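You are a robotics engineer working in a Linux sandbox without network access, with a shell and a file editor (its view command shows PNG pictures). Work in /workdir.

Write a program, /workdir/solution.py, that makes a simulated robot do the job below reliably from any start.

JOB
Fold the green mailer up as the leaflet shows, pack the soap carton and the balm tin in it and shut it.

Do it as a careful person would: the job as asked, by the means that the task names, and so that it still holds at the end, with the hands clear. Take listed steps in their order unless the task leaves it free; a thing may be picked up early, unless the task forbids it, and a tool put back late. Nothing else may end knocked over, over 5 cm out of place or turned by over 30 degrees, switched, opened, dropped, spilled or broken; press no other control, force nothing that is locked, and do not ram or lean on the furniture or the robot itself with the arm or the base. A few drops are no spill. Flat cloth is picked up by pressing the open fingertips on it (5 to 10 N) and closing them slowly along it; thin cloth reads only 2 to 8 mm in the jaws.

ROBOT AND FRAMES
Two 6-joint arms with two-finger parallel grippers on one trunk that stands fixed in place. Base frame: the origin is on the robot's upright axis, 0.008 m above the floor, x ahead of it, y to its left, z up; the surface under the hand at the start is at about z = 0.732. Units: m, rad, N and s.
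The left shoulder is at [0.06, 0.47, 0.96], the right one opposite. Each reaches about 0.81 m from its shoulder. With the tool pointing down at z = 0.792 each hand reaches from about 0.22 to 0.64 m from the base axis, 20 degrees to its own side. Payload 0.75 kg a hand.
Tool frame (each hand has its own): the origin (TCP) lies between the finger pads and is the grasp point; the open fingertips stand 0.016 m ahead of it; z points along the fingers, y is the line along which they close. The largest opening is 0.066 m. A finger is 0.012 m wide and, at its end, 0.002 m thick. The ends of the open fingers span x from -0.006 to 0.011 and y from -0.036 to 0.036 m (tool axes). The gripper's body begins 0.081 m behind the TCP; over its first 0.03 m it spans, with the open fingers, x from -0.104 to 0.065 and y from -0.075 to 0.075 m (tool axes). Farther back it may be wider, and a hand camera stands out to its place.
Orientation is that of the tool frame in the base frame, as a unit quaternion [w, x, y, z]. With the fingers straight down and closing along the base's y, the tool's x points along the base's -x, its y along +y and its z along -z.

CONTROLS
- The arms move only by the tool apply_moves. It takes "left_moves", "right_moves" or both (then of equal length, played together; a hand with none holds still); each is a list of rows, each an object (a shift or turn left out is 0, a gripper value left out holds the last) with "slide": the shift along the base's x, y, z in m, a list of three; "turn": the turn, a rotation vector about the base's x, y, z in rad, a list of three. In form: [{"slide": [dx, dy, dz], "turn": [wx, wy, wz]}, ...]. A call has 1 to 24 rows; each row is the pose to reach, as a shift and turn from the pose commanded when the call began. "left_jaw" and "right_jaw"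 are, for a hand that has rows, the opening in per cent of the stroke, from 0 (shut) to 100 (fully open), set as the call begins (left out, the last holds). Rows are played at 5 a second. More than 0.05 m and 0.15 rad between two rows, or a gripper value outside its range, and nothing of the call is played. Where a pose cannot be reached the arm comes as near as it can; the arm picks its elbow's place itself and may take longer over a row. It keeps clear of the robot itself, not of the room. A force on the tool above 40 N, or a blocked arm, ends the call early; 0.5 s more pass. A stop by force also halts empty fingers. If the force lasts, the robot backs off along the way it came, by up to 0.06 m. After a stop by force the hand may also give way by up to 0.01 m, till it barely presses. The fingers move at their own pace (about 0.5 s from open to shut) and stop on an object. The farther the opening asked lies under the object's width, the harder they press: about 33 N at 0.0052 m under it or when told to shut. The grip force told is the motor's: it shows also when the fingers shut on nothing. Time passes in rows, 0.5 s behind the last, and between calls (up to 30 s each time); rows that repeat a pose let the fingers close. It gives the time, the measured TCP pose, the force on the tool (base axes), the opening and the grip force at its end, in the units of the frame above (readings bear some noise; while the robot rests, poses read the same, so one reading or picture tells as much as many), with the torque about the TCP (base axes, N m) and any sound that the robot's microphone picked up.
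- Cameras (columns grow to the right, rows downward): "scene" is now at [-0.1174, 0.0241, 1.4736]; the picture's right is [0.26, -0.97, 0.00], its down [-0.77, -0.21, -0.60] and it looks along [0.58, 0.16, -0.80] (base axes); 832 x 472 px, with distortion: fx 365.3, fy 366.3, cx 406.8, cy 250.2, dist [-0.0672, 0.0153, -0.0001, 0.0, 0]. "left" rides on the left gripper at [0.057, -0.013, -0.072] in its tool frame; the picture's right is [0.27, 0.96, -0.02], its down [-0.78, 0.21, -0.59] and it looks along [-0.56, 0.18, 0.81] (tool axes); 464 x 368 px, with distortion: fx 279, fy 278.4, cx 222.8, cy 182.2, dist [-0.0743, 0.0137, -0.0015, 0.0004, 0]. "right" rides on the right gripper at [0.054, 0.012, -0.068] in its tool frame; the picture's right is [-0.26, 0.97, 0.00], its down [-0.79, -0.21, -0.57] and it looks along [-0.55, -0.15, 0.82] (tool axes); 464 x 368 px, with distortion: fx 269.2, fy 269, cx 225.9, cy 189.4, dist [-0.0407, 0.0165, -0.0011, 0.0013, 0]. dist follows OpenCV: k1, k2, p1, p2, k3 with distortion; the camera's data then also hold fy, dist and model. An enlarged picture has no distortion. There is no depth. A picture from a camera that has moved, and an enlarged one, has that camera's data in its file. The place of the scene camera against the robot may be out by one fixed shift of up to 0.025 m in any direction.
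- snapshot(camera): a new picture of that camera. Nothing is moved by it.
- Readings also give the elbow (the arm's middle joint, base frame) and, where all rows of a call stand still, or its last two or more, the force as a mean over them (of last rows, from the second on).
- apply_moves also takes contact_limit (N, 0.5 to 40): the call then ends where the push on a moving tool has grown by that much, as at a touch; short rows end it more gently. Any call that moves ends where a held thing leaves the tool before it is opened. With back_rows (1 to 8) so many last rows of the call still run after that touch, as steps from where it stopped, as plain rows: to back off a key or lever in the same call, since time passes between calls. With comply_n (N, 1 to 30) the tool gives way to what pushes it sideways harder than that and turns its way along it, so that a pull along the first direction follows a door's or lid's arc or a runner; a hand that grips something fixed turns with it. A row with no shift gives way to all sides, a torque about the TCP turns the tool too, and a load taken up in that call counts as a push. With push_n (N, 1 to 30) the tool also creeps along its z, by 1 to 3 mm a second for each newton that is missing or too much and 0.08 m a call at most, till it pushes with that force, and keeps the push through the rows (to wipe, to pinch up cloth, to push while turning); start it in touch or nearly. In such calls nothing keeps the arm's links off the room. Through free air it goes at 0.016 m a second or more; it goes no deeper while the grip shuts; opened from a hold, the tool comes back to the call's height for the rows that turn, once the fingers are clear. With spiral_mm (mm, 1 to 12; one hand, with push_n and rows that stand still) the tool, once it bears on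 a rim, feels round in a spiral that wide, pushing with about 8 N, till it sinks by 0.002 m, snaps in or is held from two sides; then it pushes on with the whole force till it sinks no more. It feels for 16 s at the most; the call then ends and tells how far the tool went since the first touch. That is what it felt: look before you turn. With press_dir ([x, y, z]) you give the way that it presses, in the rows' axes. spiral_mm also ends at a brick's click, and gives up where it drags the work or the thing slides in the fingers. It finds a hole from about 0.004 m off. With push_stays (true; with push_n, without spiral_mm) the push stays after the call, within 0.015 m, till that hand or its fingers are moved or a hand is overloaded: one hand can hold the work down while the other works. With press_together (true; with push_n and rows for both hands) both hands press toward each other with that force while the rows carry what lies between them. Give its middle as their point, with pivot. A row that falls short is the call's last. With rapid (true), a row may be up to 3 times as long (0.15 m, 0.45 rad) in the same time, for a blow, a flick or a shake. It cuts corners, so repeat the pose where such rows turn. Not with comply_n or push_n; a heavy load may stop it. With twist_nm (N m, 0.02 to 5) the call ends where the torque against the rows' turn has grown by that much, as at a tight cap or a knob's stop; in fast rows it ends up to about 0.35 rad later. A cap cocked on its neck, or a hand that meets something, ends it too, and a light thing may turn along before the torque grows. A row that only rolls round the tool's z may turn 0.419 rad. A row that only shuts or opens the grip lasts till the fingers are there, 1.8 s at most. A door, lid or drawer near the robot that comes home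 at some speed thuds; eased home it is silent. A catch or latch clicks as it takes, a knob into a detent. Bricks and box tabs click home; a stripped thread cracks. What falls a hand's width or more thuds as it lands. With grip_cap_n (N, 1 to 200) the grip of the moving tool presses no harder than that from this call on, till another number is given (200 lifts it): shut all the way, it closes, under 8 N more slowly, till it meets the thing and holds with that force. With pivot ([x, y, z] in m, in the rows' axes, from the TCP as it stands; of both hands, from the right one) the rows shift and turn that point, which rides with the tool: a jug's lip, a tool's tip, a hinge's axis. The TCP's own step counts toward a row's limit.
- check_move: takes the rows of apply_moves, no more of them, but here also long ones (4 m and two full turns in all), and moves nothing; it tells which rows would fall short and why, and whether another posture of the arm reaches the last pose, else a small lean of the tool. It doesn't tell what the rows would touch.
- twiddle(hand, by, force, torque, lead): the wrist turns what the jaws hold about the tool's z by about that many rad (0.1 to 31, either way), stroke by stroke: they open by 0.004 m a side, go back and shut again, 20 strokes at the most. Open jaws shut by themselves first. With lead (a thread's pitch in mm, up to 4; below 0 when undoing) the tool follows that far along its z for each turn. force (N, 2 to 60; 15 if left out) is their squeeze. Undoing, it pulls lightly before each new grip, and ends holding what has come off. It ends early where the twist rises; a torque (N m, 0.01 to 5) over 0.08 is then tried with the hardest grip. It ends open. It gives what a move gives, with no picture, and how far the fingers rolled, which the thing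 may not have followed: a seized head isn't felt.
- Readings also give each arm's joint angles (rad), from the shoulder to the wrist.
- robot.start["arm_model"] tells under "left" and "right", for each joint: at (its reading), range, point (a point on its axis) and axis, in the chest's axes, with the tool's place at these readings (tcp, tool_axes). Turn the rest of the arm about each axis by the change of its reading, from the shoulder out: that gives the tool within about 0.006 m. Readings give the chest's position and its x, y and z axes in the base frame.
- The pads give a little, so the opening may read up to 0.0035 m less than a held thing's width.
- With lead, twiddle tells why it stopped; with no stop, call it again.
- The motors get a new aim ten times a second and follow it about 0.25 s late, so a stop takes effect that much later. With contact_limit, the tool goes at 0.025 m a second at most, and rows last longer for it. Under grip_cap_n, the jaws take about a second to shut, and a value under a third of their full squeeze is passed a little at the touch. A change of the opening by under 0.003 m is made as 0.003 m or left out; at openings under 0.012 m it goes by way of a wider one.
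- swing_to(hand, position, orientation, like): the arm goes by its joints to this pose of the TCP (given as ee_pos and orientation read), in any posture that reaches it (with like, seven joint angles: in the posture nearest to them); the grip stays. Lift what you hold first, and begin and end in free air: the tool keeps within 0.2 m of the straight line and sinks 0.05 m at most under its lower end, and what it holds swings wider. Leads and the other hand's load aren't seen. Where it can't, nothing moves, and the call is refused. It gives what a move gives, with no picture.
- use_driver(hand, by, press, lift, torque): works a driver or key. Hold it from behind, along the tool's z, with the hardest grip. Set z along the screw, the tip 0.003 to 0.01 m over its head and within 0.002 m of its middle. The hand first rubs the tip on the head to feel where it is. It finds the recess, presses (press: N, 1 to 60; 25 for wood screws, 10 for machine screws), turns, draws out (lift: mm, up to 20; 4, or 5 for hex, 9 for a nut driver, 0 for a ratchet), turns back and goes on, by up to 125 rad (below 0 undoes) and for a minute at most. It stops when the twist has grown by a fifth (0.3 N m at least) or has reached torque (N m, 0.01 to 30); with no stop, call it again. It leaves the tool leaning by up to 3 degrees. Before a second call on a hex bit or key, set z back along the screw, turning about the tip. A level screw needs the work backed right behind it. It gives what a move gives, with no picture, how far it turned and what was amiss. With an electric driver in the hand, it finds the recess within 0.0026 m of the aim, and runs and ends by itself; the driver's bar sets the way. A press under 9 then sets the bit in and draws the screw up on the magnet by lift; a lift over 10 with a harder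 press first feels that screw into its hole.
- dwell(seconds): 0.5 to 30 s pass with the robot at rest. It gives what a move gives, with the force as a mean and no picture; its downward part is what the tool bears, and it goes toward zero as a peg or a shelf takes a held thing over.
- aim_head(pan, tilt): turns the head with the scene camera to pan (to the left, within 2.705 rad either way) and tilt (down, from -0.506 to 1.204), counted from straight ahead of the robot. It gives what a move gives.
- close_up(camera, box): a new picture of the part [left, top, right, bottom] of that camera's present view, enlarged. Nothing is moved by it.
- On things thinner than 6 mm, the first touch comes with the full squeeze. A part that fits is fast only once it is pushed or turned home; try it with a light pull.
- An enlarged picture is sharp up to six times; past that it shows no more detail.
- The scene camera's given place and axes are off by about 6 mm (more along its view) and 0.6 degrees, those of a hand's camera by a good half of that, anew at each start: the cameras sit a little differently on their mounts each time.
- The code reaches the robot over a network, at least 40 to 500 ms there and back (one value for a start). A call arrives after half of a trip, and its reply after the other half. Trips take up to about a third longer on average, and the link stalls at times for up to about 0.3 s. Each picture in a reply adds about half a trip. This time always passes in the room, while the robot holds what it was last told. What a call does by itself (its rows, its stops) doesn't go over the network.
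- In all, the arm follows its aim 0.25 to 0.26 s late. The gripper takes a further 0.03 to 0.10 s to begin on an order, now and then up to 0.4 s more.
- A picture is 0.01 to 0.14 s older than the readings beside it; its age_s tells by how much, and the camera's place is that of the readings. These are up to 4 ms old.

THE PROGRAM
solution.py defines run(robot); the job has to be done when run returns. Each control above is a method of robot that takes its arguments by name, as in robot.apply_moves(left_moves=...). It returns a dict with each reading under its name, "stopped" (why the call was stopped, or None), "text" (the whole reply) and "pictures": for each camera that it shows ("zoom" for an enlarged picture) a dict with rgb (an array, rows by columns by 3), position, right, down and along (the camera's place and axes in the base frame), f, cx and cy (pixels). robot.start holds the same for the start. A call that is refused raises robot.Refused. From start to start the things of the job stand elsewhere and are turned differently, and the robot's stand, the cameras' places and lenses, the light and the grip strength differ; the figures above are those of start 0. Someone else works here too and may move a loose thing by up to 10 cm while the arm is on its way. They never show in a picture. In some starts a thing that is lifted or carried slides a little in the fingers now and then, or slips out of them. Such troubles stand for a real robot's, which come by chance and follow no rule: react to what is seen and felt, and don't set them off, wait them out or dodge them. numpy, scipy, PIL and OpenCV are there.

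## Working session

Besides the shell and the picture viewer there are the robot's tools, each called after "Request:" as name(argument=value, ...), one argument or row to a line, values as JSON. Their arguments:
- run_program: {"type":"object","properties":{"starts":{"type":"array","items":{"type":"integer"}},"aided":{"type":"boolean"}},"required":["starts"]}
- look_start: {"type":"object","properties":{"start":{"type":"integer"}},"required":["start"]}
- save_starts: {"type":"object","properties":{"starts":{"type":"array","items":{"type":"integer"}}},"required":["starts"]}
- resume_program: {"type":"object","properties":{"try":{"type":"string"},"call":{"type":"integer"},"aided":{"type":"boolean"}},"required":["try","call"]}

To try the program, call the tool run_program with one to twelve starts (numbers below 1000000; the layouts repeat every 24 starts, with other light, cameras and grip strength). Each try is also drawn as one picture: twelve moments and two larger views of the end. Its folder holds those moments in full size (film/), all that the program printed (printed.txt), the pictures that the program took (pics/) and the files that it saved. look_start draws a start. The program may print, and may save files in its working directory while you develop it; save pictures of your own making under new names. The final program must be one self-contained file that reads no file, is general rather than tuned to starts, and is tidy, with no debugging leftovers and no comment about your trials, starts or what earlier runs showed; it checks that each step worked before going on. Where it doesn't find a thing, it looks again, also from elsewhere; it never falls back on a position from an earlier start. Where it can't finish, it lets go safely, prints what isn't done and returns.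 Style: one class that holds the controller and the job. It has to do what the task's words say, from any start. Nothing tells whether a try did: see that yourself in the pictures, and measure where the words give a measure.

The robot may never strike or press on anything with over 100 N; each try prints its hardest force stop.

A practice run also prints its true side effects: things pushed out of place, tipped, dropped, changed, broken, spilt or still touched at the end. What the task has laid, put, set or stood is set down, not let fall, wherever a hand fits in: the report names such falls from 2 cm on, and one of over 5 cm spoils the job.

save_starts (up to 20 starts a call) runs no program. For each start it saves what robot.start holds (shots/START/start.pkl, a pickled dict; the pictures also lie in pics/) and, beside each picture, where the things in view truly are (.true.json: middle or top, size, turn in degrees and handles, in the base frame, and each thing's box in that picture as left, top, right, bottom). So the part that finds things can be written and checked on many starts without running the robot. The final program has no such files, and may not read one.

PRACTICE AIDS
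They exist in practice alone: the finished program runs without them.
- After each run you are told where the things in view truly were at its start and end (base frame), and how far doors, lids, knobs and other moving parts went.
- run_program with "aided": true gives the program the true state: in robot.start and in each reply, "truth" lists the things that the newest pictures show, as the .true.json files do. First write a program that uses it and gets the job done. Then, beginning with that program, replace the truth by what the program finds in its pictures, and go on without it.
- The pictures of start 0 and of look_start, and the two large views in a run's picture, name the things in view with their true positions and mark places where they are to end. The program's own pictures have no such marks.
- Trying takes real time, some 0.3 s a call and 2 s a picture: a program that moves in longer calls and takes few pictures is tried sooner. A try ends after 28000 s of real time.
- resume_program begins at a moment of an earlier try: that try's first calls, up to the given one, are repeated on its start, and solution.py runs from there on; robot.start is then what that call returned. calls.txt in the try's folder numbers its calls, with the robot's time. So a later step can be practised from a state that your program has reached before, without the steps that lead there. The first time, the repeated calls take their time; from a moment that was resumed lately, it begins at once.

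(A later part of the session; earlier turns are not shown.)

View /workdir/tmp/m.png

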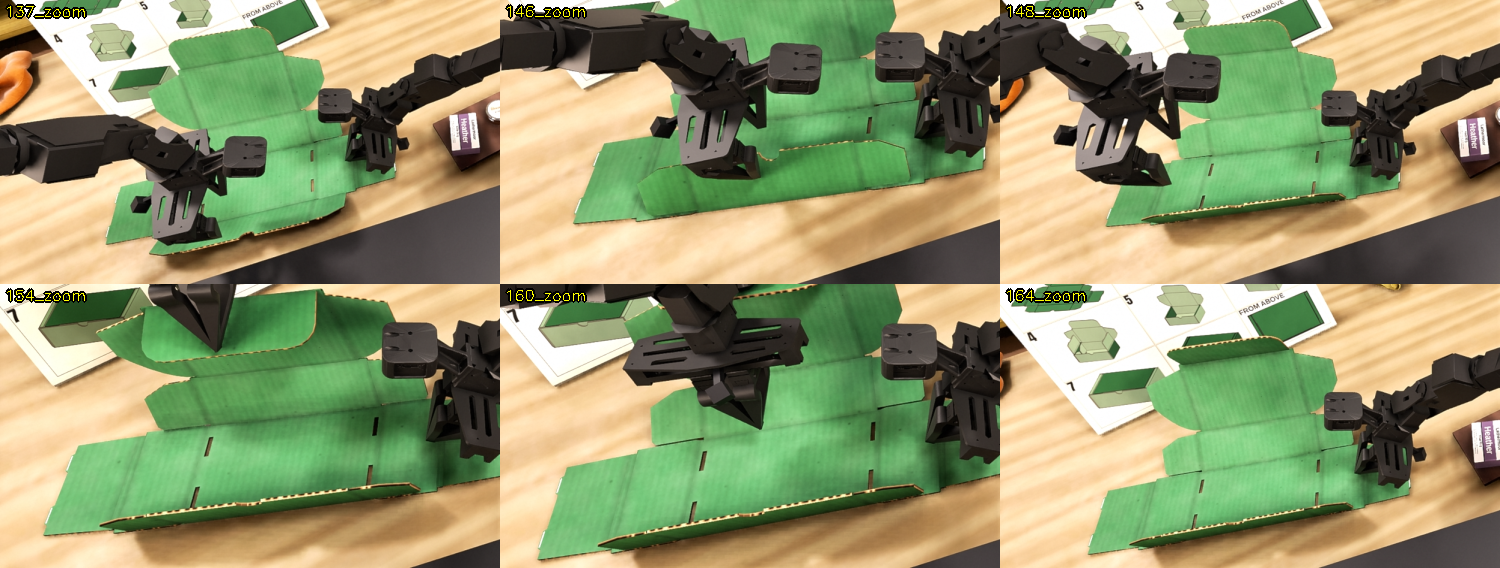

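```bash
cd /workdir && ls && cat mk && cat src/a_model.py
```

```text
__pycache__
dev
dry.py
jobs
lg
mk
pics
runs
sh.py
shots
solution.py
src
start0
tmp
#!/bin/bash
# mk JOB [RUN MARK]
cd /workdir
cat src/a_model.py src/b_core.py src/c_job.py src/z_dev.py jobs/$1.py > solution.py
if [ -n "$2" ]; then d=$(ls -d runs/$2_*); echo "SAVED='$(cat $d/mark_$3.txt)'" >> solution.py; echo "$(basename $d) call $(grep "===== $3\$" $d/log.txt | tail -1| cut -d' ' -f1)"; else echo "SAVED=None" >> solution.py; fi
python3 -m py_compile solution.py
"""Folds the green mailer, packs the soap carton and the balm tin in it and shuts it.

Lengths are in mm. The mailer's own axes: X to its right, Y toward its lid, Z up, from the middle of its base.
"""
import cv2
import numpy as np
from scipy.spatial.transform import Rotation

rad = np.radians
X, Y, Z = np.eye(3)
SIDE = {'left': -1, 'right': 1}
OTHER = {'left': 'right', 'right': 'left'}

SHOULDER = {'left': np.array([60., 470, 960]), 'right': np.array([60., -470, 960])}
UPPER_ARM, FOREARM, HAND = np.array([59.55, 0, 300]), 300., 199.8
TOOL_AXES = np.array([[0., 0, 1], [0, 1, 0], [-1, 0, 0]])
JOINT_LOW = np.array([-3.0, -1.78, .15, -3.0, .2, -3.0])
JOINT_HIGH = np.array([3.0, 1.2, 3.05, 3.0, 2.15, 3.0])
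STICTION = np.array([2, 11, 7.5, 2.5, 3.6, 3.5]) / 1e3
SAG = np.array([0, 30, 36, 38, 20, 0]) / 1e6
STIFFNESS = np.array([120, 265, 250, 130, 170, 20]) * 1e3
STROKE = 66.
FINGERTIP = np.array([4., 0, 16])
FINGER_EDGES = np.array([[(14.4, 13.3, -9), (9.1, 3.1, 16)], [(8.1, .2, 16), (.6, .2, 16)], [(-.4, .2, 16), (-9.4, 2.7, -9)]])

# Parts of the estimated state: the mailer's place and turn, its creases, and the errors of cameras and arms.
POSE, FOLDS, SCENE = np.arange(4), np.arange(4, 20), np.arange(20, 26)
MOUNT = {'left': np.arange(26, 32), 'right': np.arange(32, 38)}
ARM = {'left': np.arange(38, 60), 'right': np.arange(60, 82)}


def rot(vector):
    return cv2.Rodrigues(np.array(vector, float))[0]


def rotvec(matrix):
    return Rotation.from_matrix(matrix).as_rotvec()


def unit(v):
    return v / np.linalg.norm(v, axis=-1, keepdims=True)


def toward(a, b, degrees):
    """The direction a turned toward the direction b."""
    return a * np.cos(rad(degrees)) + b * np.sin(rad(degrees))


def forward(hand, q):
    """Place and axes of the TCP at the joint angles q, and the Jacobian."""
    R, p, axes, points = np.eye(3), SHOULDER[hand], [], []
    for angle, axis, link in zip(q - [0, 0, np.pi / 2, 0, 0, 0], (Z, Y, Y, X, Y, X),
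                                 (0 * X, UPPER_ARM, FOREARM * X, 0 * X, 0 * X, HAND * X)):
        axes.append(R @ axis)
        points.append(p)
        R = R @ rot(axis * angle)
        p = p + R @ link
    return p, R @ TOOL_AXES, np.c_[np.cross(axes, p - points), axes].T


def inverse(hand, p, R):
    wrist = p - R[:, 2] * HAND - SHOULDER[hand]
    span, upper, bend = np.linalg.norm(wrist), np.linalg.norm(UPPER_ARM), np.arctan2(UPPER_ARM[0], UPPER_ARM[2])
    pan = np.arctan2(wrist[1], wrist[0])
    lift = np.arccos(wrist[2] / span) - bend - np.arccos(min(1, (upper ** 2 + span ** 2 - FOREARM ** 2) / (2 * upper * span)))
    elbow = bend + np.arccos(min(1, (span ** 2 - upper ** 2 - FOREARM ** 2) / (2 * upper * FOREARM)))
    M = (rot(Z * pan) @ rot(Y * (lift + elbow - np.pi / 2))).T @ R @ TOOL_AXES.T
    return np.array([pan, lift, elbow, np.arctan2(M[1, 0], -M[2, 0]), np.arccos(np.clip(M[0, 0], -1, 1)),
                     np.arctan2(M[0, 1], M[0, 2])])


def error_modes(hand, p, R):
    """How the tool shifts and turns with local play, joint offsets, sag and the arm's seat on the trunk."""
    J = forward(hand, inverse(hand, p, R))[2]
    seat = np.eye(6)
    seat[:3, 3:] = np.cross(np.eye(3), p - SHOULDER[hand]).T
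    return np.c_[np.diag([1.5] * 3 + [.005] * 3), J * [.015, .015, .015, .04, .03, .04],
                 (J * J[2])[:, 1:5] * 2e-5, seat * ([4] * 3 + [.012] * 3)]


def die_cut():
    """The panels of the flat blank: parent, a point on the crease, the crease's axis, outline."""
    def whole(half):
        return half + [(-x, y) for x, y in half[::-1] if x]
    panels = {
        'base': (None, (0, 0), X, whole([(93.2, -58), (93.2, 58)])),
        'front': ('base', (0, -56.5), -X, whole(
            [(0, -109), (5.5, -110.5), (9.5, -114.5), (11, -120), (91.5, -120), (91.5, -56.5)])),
        'back': ('base', (0, 56.5), X, whole([(91.5, 56.5), (91.5, 119.8)])),
        'lid': ('back', (0, 119.6), X, whole([(83.3, 119.6), (83.3, 229.5)])),
        'tuck': ('lid', (0, 229.5), X, whole([(78, 229.5), (78, 262), (76.3, 271), (71.2, 279.2), (63, 284.3), (54, 286)]))}
    ear = [(90, 59), (139, 59), (143.8, 63.5), (143.8, 101.5), (119, 115.5), (90, 117.3)]
    wing = [(81.8, 122), (91, 124), (104, 130), (116, 140), (127, 153.5), (137, 168), (137, 203.5), (81.8, 222.9)]
    for side, s in SIDE.items():
        for name, parent, crease, outline in (
                ('front ear', 'front', 90, [(x, -y) for x, y in ear[::-1]]),
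                ('back ear', 'back', 90, ear),
                ('wing', 'lid', 81.8, wing),
                ('outer', 'base', 93.2, [(93.2, -58.2), (157.7, -58.2), (157.7, 58.2), (93.2, 58.2)]),
                ('top', side + ' outer', 156.2, [(156.2, -54), (163.1, -54), (163.1, 54), (156.2, 54)]),
                ('inner', side + ' top', 163.1, [(163.1, -54), (225.7, -51), (225.7, 51), (163.1, 54)])):
            panels[f'{side} {name}'] = (parent, (s * crease, 0), -s * Y, [(s * x, y) for x, y in outline[::s]])
    return {name: (parent, np.array([*point, 0.]), axis, np.array(outline, float))
            for name, (parent, point, axis, outline) in panels.items()}


def rim_samples(step=6):
    rows = []
    for k, (_, _, _, outline) in enumerate(PANELS.values()):
        for a, b in zip(outline, np.roll(outline, -1, 0)):
            n = int(np.linalg.norm(b - a) / step + .3)
            rows += [(k, *(a + (b - a) * (i + .5) / n), 0, *unit(b - a), 0) for i in range(n)]
    rows = np.array(rows)
    return rows[:, 0].astype(int), rows[:, 1:4], rows[:, 4:]


PANELS = die_cut()
NAMES = list(PANELS)
CREASE = dict(zip(NAMES[1:], FOLDS))
RIM_PANEL, RIM, RIM_ALONG = rim_samples()
STENCIL = np.array([cv2.fillPoly(np.zeros((700, 700), np.uint8), [np.int32((panel[3] + 350) * 16)], 1, shift=4)
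                    for panel in PANELS.values()], bool)


def panel_frames(pose, folds):
    """For each panel the turn and shift that take it from the flat blank to where it is."""
    frames = {'base': (rot(Z * rad(pose[3])), pose[:3] + 1.5 * Z)}
    for name, angle in zip(CREASE, folds):
        parent, point, axis, _ = PANELS[name]
        R, t = frames[parent]
        turned = R @ rot(axis * rad(angle))
        frames[name] = turned, t + (R - turned) @ point
    return [np.array(part) for part in zip(*frames.values())]


def cast(frames, eye, rays):
    """The panel that each ray meets first, or -1."""
    R, t = frames
    start = np.einsum('kj,kji->ki', eye - t, R)[:, None]
    way = rays @ R
    depth = -start[..., 2] / (way[..., 2] + 1e-12)
    spot = np.clip(start + depth[..., None] * way + 350.5, 0, 699).astype(int)
    hit = STENCIL[np.arange(len(R))[:, None], spot[..., 1], spot[..., 0]] & (depth > 0)
    return np.where(hit.any(0), np.where(hit, depth, np.inf).argmin(0), -1)


def project(pic, points):
    """Pixels of points given in the camera's axes."""
    x, y = (points[..., i] / np.maximum(points[..., 2], 1) for i in (0, 1))
    k1, k2, p1, p2, _ = pic.get('dist', [0] * 5)
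    r = x * x + y * y
    s = 1 + k1 * r + k2 * r * r
    x, y = x * s + 2 * p1 * x * y + p2 * (r + 2 * x * x), y * s + p1 * (r + 2 * y * y) + 2 * p2 * x * y
    pixels = np.stack([pic['f'] * x + pic['cx'], pic.get('fy', pic['f']) * y + pic['cy']], -1)
    return np.where(r[..., None] < 3, pixels, -1e3)


def unproject(pic, pixels):
    lens = np.array([[pic['f'], 0, pic['cx']], [0, pic.get('fy', pic['f']), pic['cy']], [0, 0, 1]])
    flat = cv2.undistortPoints(np.array(pixels, float).reshape(-1, 1, 2), lens, np.array(pic.get('dist', [0] * 5), float))
    return np.c_[flat[:, 0], np.ones(len(flat))]


def sample(image, pixels):
    pixels = pixels.astype(np.float32)
    return cv2.remap(image, pixels[..., 0], pixels[..., 1], cv2.INTER_LINEAR)


def smooth(pic):
    return cv2.GaussianBlur(pic['rgb'].astype(np.float32), (0, 0), .8)


def card_score(rgb):
    """1 on green card, -1 on anything else that is bright, 0 on the dark robot."""
    red, green, blue = np.moveaxis(rgb, -1, 0)
    return np.where((green > 1.12 * red + 4) & (green > blue + 3), 1, np.where(rgb.max(-1) > 90, -1, 0)).astype(np.float32)


def peak(score, slope, steps):
    """Where along each row the slope is steepest among the places that the score allows."""
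    best = np.clip(score.argmax(1), 1, len(steps) - 2)
    a, b, c = (slope[np.arange(len(best)), best + i] for i in (-1, 0, 1))
    return steps[best] + (steps[1] - steps[0]) * np.clip((a - c) / (2 * np.minimum(a - 2 * b + c, -1e-6)), -1, 1)


def rim_points(frames, eye, which=slice(None)):
    """Points of the panels' outlines on the faces turned to the eye, and which faces these are."""
    R, t = (part[RIM_PANEL[which]] for part in frames)
    points = np.einsum('nij,nj->ni', R, RIM[which]) + t
    face = np.sign(((eye - points) * R[:, :, 2]).sum(1))[:, None]
    return points + 1.5 * R[:, :, 2] * face, face


def find_edges(pic, frames, eye, axes, reach):
    """Rim samples on the mailer's silhouette with the pixel where each is seen and the outline's normal there."""
    points, face = rim_points(frames, eye)
    pixels = project(pic, (points - eye) @ axes)
    along = project(pic, (points + np.einsum('nij,nj->ni', frames[0][RIM_PANEL], RIM_ALONG) - eye) @ axes) - pixels
    normal = unit(along[:, ::-1] * [-1, 1] + 1e-9) * face
    depth = (points - eye) @ axes[:, 2]
    gap = normal * np.maximum(3, 3 * pic['f'] / np.maximum(depth, 30))[:, None]
    k = np.flatnonzero((pixels > 4).all(1) & (pixels + 5 < pic['rgb'].shape[1::-1]).all(1) & (depth > 30)
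                       & (cast(frames, eye, unproject(pic, pixels - gap) @ axes.T) == RIM_PANEL)
                       & (cast(frames, eye, unproject(pic, pixels + 1.5 * gap) @ axes.T) < 0))
    if not len(k):
        return k, pixels[k], normal[k]
    steps = np.arange(-reach - 5, reach + 5.1, .5)
    rgb = sample(smooth(pic), pixels[k, None] + steps[:, None] * normal[k, None])
    green, card = rgb[..., 1] - rgb[..., 0], card_score(rgb)
    drop = green[:, 8:-12] - green[:, 12:-8]
    score = np.where((card[:, 4:-16] > 0) & (card[:, 20:] < 0), drop, 0) * (1 - .3 * np.abs(steps[10:-10]) / reach)
    seen = pixels[k] + peak(score, drop, steps[10:-10])[:, None] * normal[k]
    good = score.max(1) > 8
    return k[good], seen[good], (normal / np.maximum(1, pic['f'] / np.maximum(depth, 30))[:, None])[k][good]
```

```bash
cd /workdir && cat src/b_core.py
```

```text
class MailerPacker:
    """Keeps one estimate of the mailer and of the robot's own errors, and works from it."""

    def __init__(self, robot):
        self.robot = robot
        self.reading = robot.start
        self.state = np.zeros(82)
        self.state[POSE] = 0, 0, 732, 0
        self.cov = np.diag(np.r_[100, 100, 15, 30, [.1] * 16, [15] * 3, [.012] * 3,
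                                 ([2.5, 2.5, 3.5] + [.005] * 3) * 2, [1] * 44] ** 2.)
        self.scene = robot.start['pictures']['scene']
        self.goal, self.command, self.joints, self.drift, self.trim = {}, {}, {}, {}, {}
        for hand in SIDE:
            self.trim[hand] = np.zeros(6)
            self.resume(hand)

    # Estimate

    def read_pose(self, hand):
        return (np.array(self.reading[hand + '_ee_pos']) * 1000,
                Rotation.from_quat(np.roll(self.reading[hand + '_orientation'], -1)).as_matrix())

    def true_pose(self, hand):
        p, R = self.read_pose(hand)
        error = error_modes(hand, p, R) @ self.state[ARM[hand]]
        return p + error[:3], rot(error[3:]) @ R

    def opening(self, hand):
        return self.reading[hand + '_gripper_width'] * 1000

    def fold(self, name):
        return self.state[CREASE[name]]

    def box_axes(self):
        return rot(Z * rad(self.state[3]))

    def world(self, point):
        return self.state[:3] + self.box_axes() @ point

    def local(self, point):
        return (point - self.state[:3]) @ self.box_axes()

    def view(self, camera, pic):
        """A picture, its camera's place and axes as a function of the state, and the parts of the state in that."""
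        eye, axes = np.array(pic['position']) * 1000, np.c_[pic['right'], pic['down'], pic['along']]
        if camera == 'scene':
            return pic, lambda x: (eye + x[SCENE[:3]], rot(x[SCENE[3:]]) @ axes), SCENE
        p, R = self.read_pose(camera)
        modes = error_modes(camera, p, R)

        def place(x):
            error, mount = modes @ x[ARM[camera]], x[MOUNT[camera]]
            tool = rot(error[3:]) @ R
            return p + error[:3] + tool @ ((eye - p) @ R + mount[:3]), tool @ rot(mount[3:]) @ R.T @ axes
        return pic, place, np.r_[MOUNT[camera], ARM[camera]]

    def picture(self, camera):
        return self.view(camera, self.robot.snapshot(camera=camera)['pictures'][camera])

    def close_up(self, points, margin):
        eye, axes = self.view('scene', self.scene)[1](self.state)
        pixels = project(self.scene, (points - eye) @ axes)
        size = self.scene['rgb'].shape[1::-1]
        box = np.r_[np.clip(pixels.min(0) - margin, 0, size), np.clip(pixels.max(0) + margin, 0, size)]
        return self.view('scene', self.robot.close_up(camera='scene', box=box.astype(int).tolist())['pictures']['zoom'])

    def update(self, match, parts, reaches):
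        """Robust iterated Kalman update; match(reach) seeks edges and gives their misfit as a function of the state."""
        prior, known = self.state.copy(), np.linalg.inv(self.cov)
        for reach in reaches:
            misfit = match(reach)
            start, r = self.state.copy(), misfit(self.state)
            J = np.zeros((len(r), len(start)))
            for i in parts:
                J[:, i] = (misfit(start + 1e-5 * np.eye(len(start))[i]) - r) / 1e-5
            for scale in np.linspace(reach / 3, reach / 6, 5):
                weight = 1 / (1 + ((r + J @ (self.state - start)) / scale) ** 2) / (reach / 3) ** 2
                total = known + (J.T * weight) @ J
                self.state = start - np.linalg.solve(total, (J.T * weight) @ r + known @ (start - prior))
        self.cov = np.linalg.inv(total)
        return np.abs(misfit(self.state)) < 1.2

    def fit_fingers(self, hand, pic):
        """Finds how the hand's camera sits on its mount from the open fingers' outlines."""
        p, R = self.read_pose(hand)
        eye, axes = (np.array(pic['position']) * 1000 - p) @ R, R.T @ np.c_[pic['right'], pic['down'], pic['along']]
        edges = FINGER_EDGES + Y * self.opening(hand) / 2
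        edges = np.r_[edges, edges[:, ::-1] * [1, -1, 1]]
        along = np.repeat(edges[:, 1] - edges[:, 0], 8, 0)
        points = np.repeat(edges[:, 0], 8, 0) + along * np.tile(np.linspace(.12, .88, 8), len(edges))[:, None]

        def pixels(x, points):
            return project(pic, (points - eye - x[MOUNT[hand][:3]]) @ rot(x[MOUNT[hand][3:]]) @ axes)

        def match(reach):
            at = pixels(self.state, points)
            normal = unit((pixels(self.state, points + .01 * along) - at)[:, ::-1] * [-1, 1])
            steps = np.arange(-reach - 1, reach + 1.1, .5)
            light = sample(smooth(pic).max(2), at[:, None] + steps[:, None] * normal[:, None])
            rise = light[:, 4:] - light[:, :-4]
            seen = at + peak(rise / (40 + np.minimum.accumulate(light[:, ::-1], 1)[:, :3:-1]), rise, steps[2:-2])[:, None] * normal
            return lambda x: ((pixels(x, points) - seen) * normal).sum(1)
        return self.update(match, MOUNT[hand], (25, 20, 10, 5, 3)).mean() > .7

    def fit_mailer(self, views, reaches):
        def match(reach):
            frames = panel_frames(self.state[POSE], self.state[FOLDS])
            edges = [find_edges(pic, frames, *place(self.state), reach) for pic, place, _ in views]

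            def misfit(x):
                frames, rows = panel_frames(x[POSE], x[FOLDS]), []
                for (pic, place, _), (k, seen, normal) in zip(views, edges):
                    eye, axes = place(x)
                    rows.append(((project(pic, (rim_points(frames, eye, k)[0] - eye) @ axes) - seen) * normal).sum(1))
                return np.concatenate(rows)
            return misfit
        before = self.state, self.cov
        fits = self.update(match, np.unique(np.concatenate([POSE, FOLDS] + [view[2] for view in views])), reaches)
        if fits.sum() < max(25, .55 * len(fits)):
            self.state, self.cov = before
            return False
        return True

    def seek_mailer(self, turns):
        """Searches the table for the place where the mailer, folded as it is, covers the most green."""
        pic, place, _ = view = self.picture('scene')
        eye, axes = place(self.state)
        score = card_score(smooth(pic))
        R, t = panel_frames(np.zeros(4), self.state[FOLDS])
        k, y, x = np.nonzero(STENCIL[:, 14::16, 14::16])
        points = np.einsum('nij,nj->ni', R[k], np.c_[x * 16 - 336, y * 16 - 336, 0 * k]) + t[k]
        spots = np.array([(x, y, self.state[2]) for x in range(150, 620, 12) for y in range(-250, 480, 12)])
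        sums = np.array([sample(score, project(pic, (spots[:, None] + points @ rot(Z * rad(turn)).T - eye) @ axes)).sum(1)
                         for turn in turns])
        turn, spot = np.unravel_index(sums.argmax(), sums.shape)
        self.state[POSE] = *spots[spot], turns[turn]
        self.expect(shift=30)
        return self.fit_mailer([view], (12, 8, 5, 3))

    def expect(self, folds=None, spread=10, shift=3):
        """Notes what a step should have done to the creases, and that the mailer may have slid."""
        for name, angle in (folds or {}).items():
            self.state[CREASE[name]] = angle
            self.cov[CREASE[name], CREASE[name]] += spread ** 2
        self.cov[POSE, POSE] += np.square([shift, shift, 0, shift / 2])

    def look(self, *cameras, reaches=(24, 16, 10, 6, 4, 3)):
        frames = panel_frames(self.state[POSE], self.state[FOLDS])
        views = []
        for camera in cameras or ['scene']:
            if camera == 'scene':
                views.append(self.close_up(rim_points(frames, Z)[0], 20))
            else:
                self.cov[ARM[camera][:6], ARM[camera][:6]] += .3 ** 2
                views.append(self.picture(camera))
        return self.fit_mailer(views, reaches)

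    # Motion

    def at(self, point, pointing, closing, finger=0., force=(0, 0, 0)):
        """The pose that puts the fingertips (or the one at tool y = finger) at a point of the mailer's frame."""
        z = unit(pointing)
        y = unit(closing - z * (z @ closing))
        R = self.box_axes() @ np.c_[np.cross(y, z), y, z]
        return self.world(point) - R @ (FINGERTIP + finger * Y), R, self.box_axes() @ force

    def posture(self, hand, p, R):
        """The joint readings at which the tool truly has this pose."""
        error = np.zeros(6)
        for _ in range(2):
            error = error_modes(hand, p - error[:3], rot(-error[3:]) @ R) @ self.state[ARM[hand]]
        return inverse(hand, p - error[:3], rot(-error[3:]) @ R)

    def order(self, hand, p, R, force):
        """The command that brings the soft joints to this pose and presses there with this force."""
        q = self.posture(hand, p, R)
        J = forward(hand, q)[2]
        q = q + self.trim[hand] + force @ J[:3] / STIFFNESS
        self.drift[hand] = np.clip(self.drift[hand] + (q - self.joints[hand]) / .003, -1, 1)
        self.joints[hand] = q
        return forward(hand, q + STICTION * self.drift[hand] + SAG * J[2])[:2]

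    def resume(self, hand):
        """Takes up the hand where it stands."""
        self.goal[hand] = *self.true_pose(hand), np.zeros(3)
        self.joints[hand], self.drift[hand] = inverse(hand, *self.read_pose(hand)) + self.trim[hand], np.zeros(6)
        self.command[hand] = self.order(hand, *self.goal[hand])

    def move(self, ways, speed=120., jaws=None, **options):
        """Takes each hand through its poses, in step with the other."""
        rows = {hand: [] for hand in ways}
        for k in range(max(map(len, ways.values()))):
            legs = {}
            for hand, way in ways.items():
                (p, R, force), (p0, R0, force0) = way[min(k, len(way) - 1)], self.goal[hand]
                legs[hand] = p - p0, rotvec(R @ R0.T), force - force0
            n = 1 + int(5 * (np.linalg.norm(list(legs.values()), axis=2) / [speed, min(.6, speed / 120), 25]).max())
            for hand, (shift, turn, push) in legs.items():
                p, R, force = self.goal[hand]
                for s in np.arange(1, n + 1) / n:
                    self.goal[hand] = p + s * shift, rot(s * turn) @ R, force + s * push
                    rows[hand].append(self.order(hand, *self.goal[hand]))
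        for first in range(0, max(map(len, rows.values())), 24):
            for hand in rows:
                part, (p0, R0) = rows[hand][first:first + 24], self.command[hand]
                options[hand + '_moves'] = [{'slide': ((p - p0) / 1000).tolist(), 'turn': rotvec(R @ R0.T).tolist()}
                                            for p, R in part]
                self.command[hand] = part[-1]
                if jaws is not None:
                    options[hand + '_jaw'] = 100 * jaws / STROKE
            self.reading = self.robot.apply_moves(**options)
            if self.reading['stopped'] or 'out of reach' in self.reading['text']:
                for hand in rows:
                    self.resume(hand)
                raise RuntimeError(f"a move was cut short ({self.reading['stopped'] or 'out of reach'})")

    def go(self, hand, *way, **options):
        self.move({hand: way or [self.goal[hand]]}, **options)

    def settle(self, hand, *way, **options):
        """Moves through free air and trims out what the joints lag behind."""
        self.go(hand, *way, **options)
        self.trim[hand] += .8 * (self.posture(hand, *self.goal[hand][:2]) - inverse(hand, *self.read_pose(hand)))

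    def swing(self, hand, pose, **options):
        """Goes to a pose by the joints."""
        a, b = inverse(hand, *self.goal[hand][:2]), inverse(hand, *pose[:2])
        way = [(*forward(hand, q)[:2], 0 * Z) for q in np.linspace(a, b, int(np.abs(b - a).max() / .08) + 2)[1:]]
        self.settle(hand, *way, speed=200, **options)

    def shifted(self, hand, shift):
        return self.goal[hand][0] + self.box_axes() @ shift, self.goal[hand][1], 0 * Z
```

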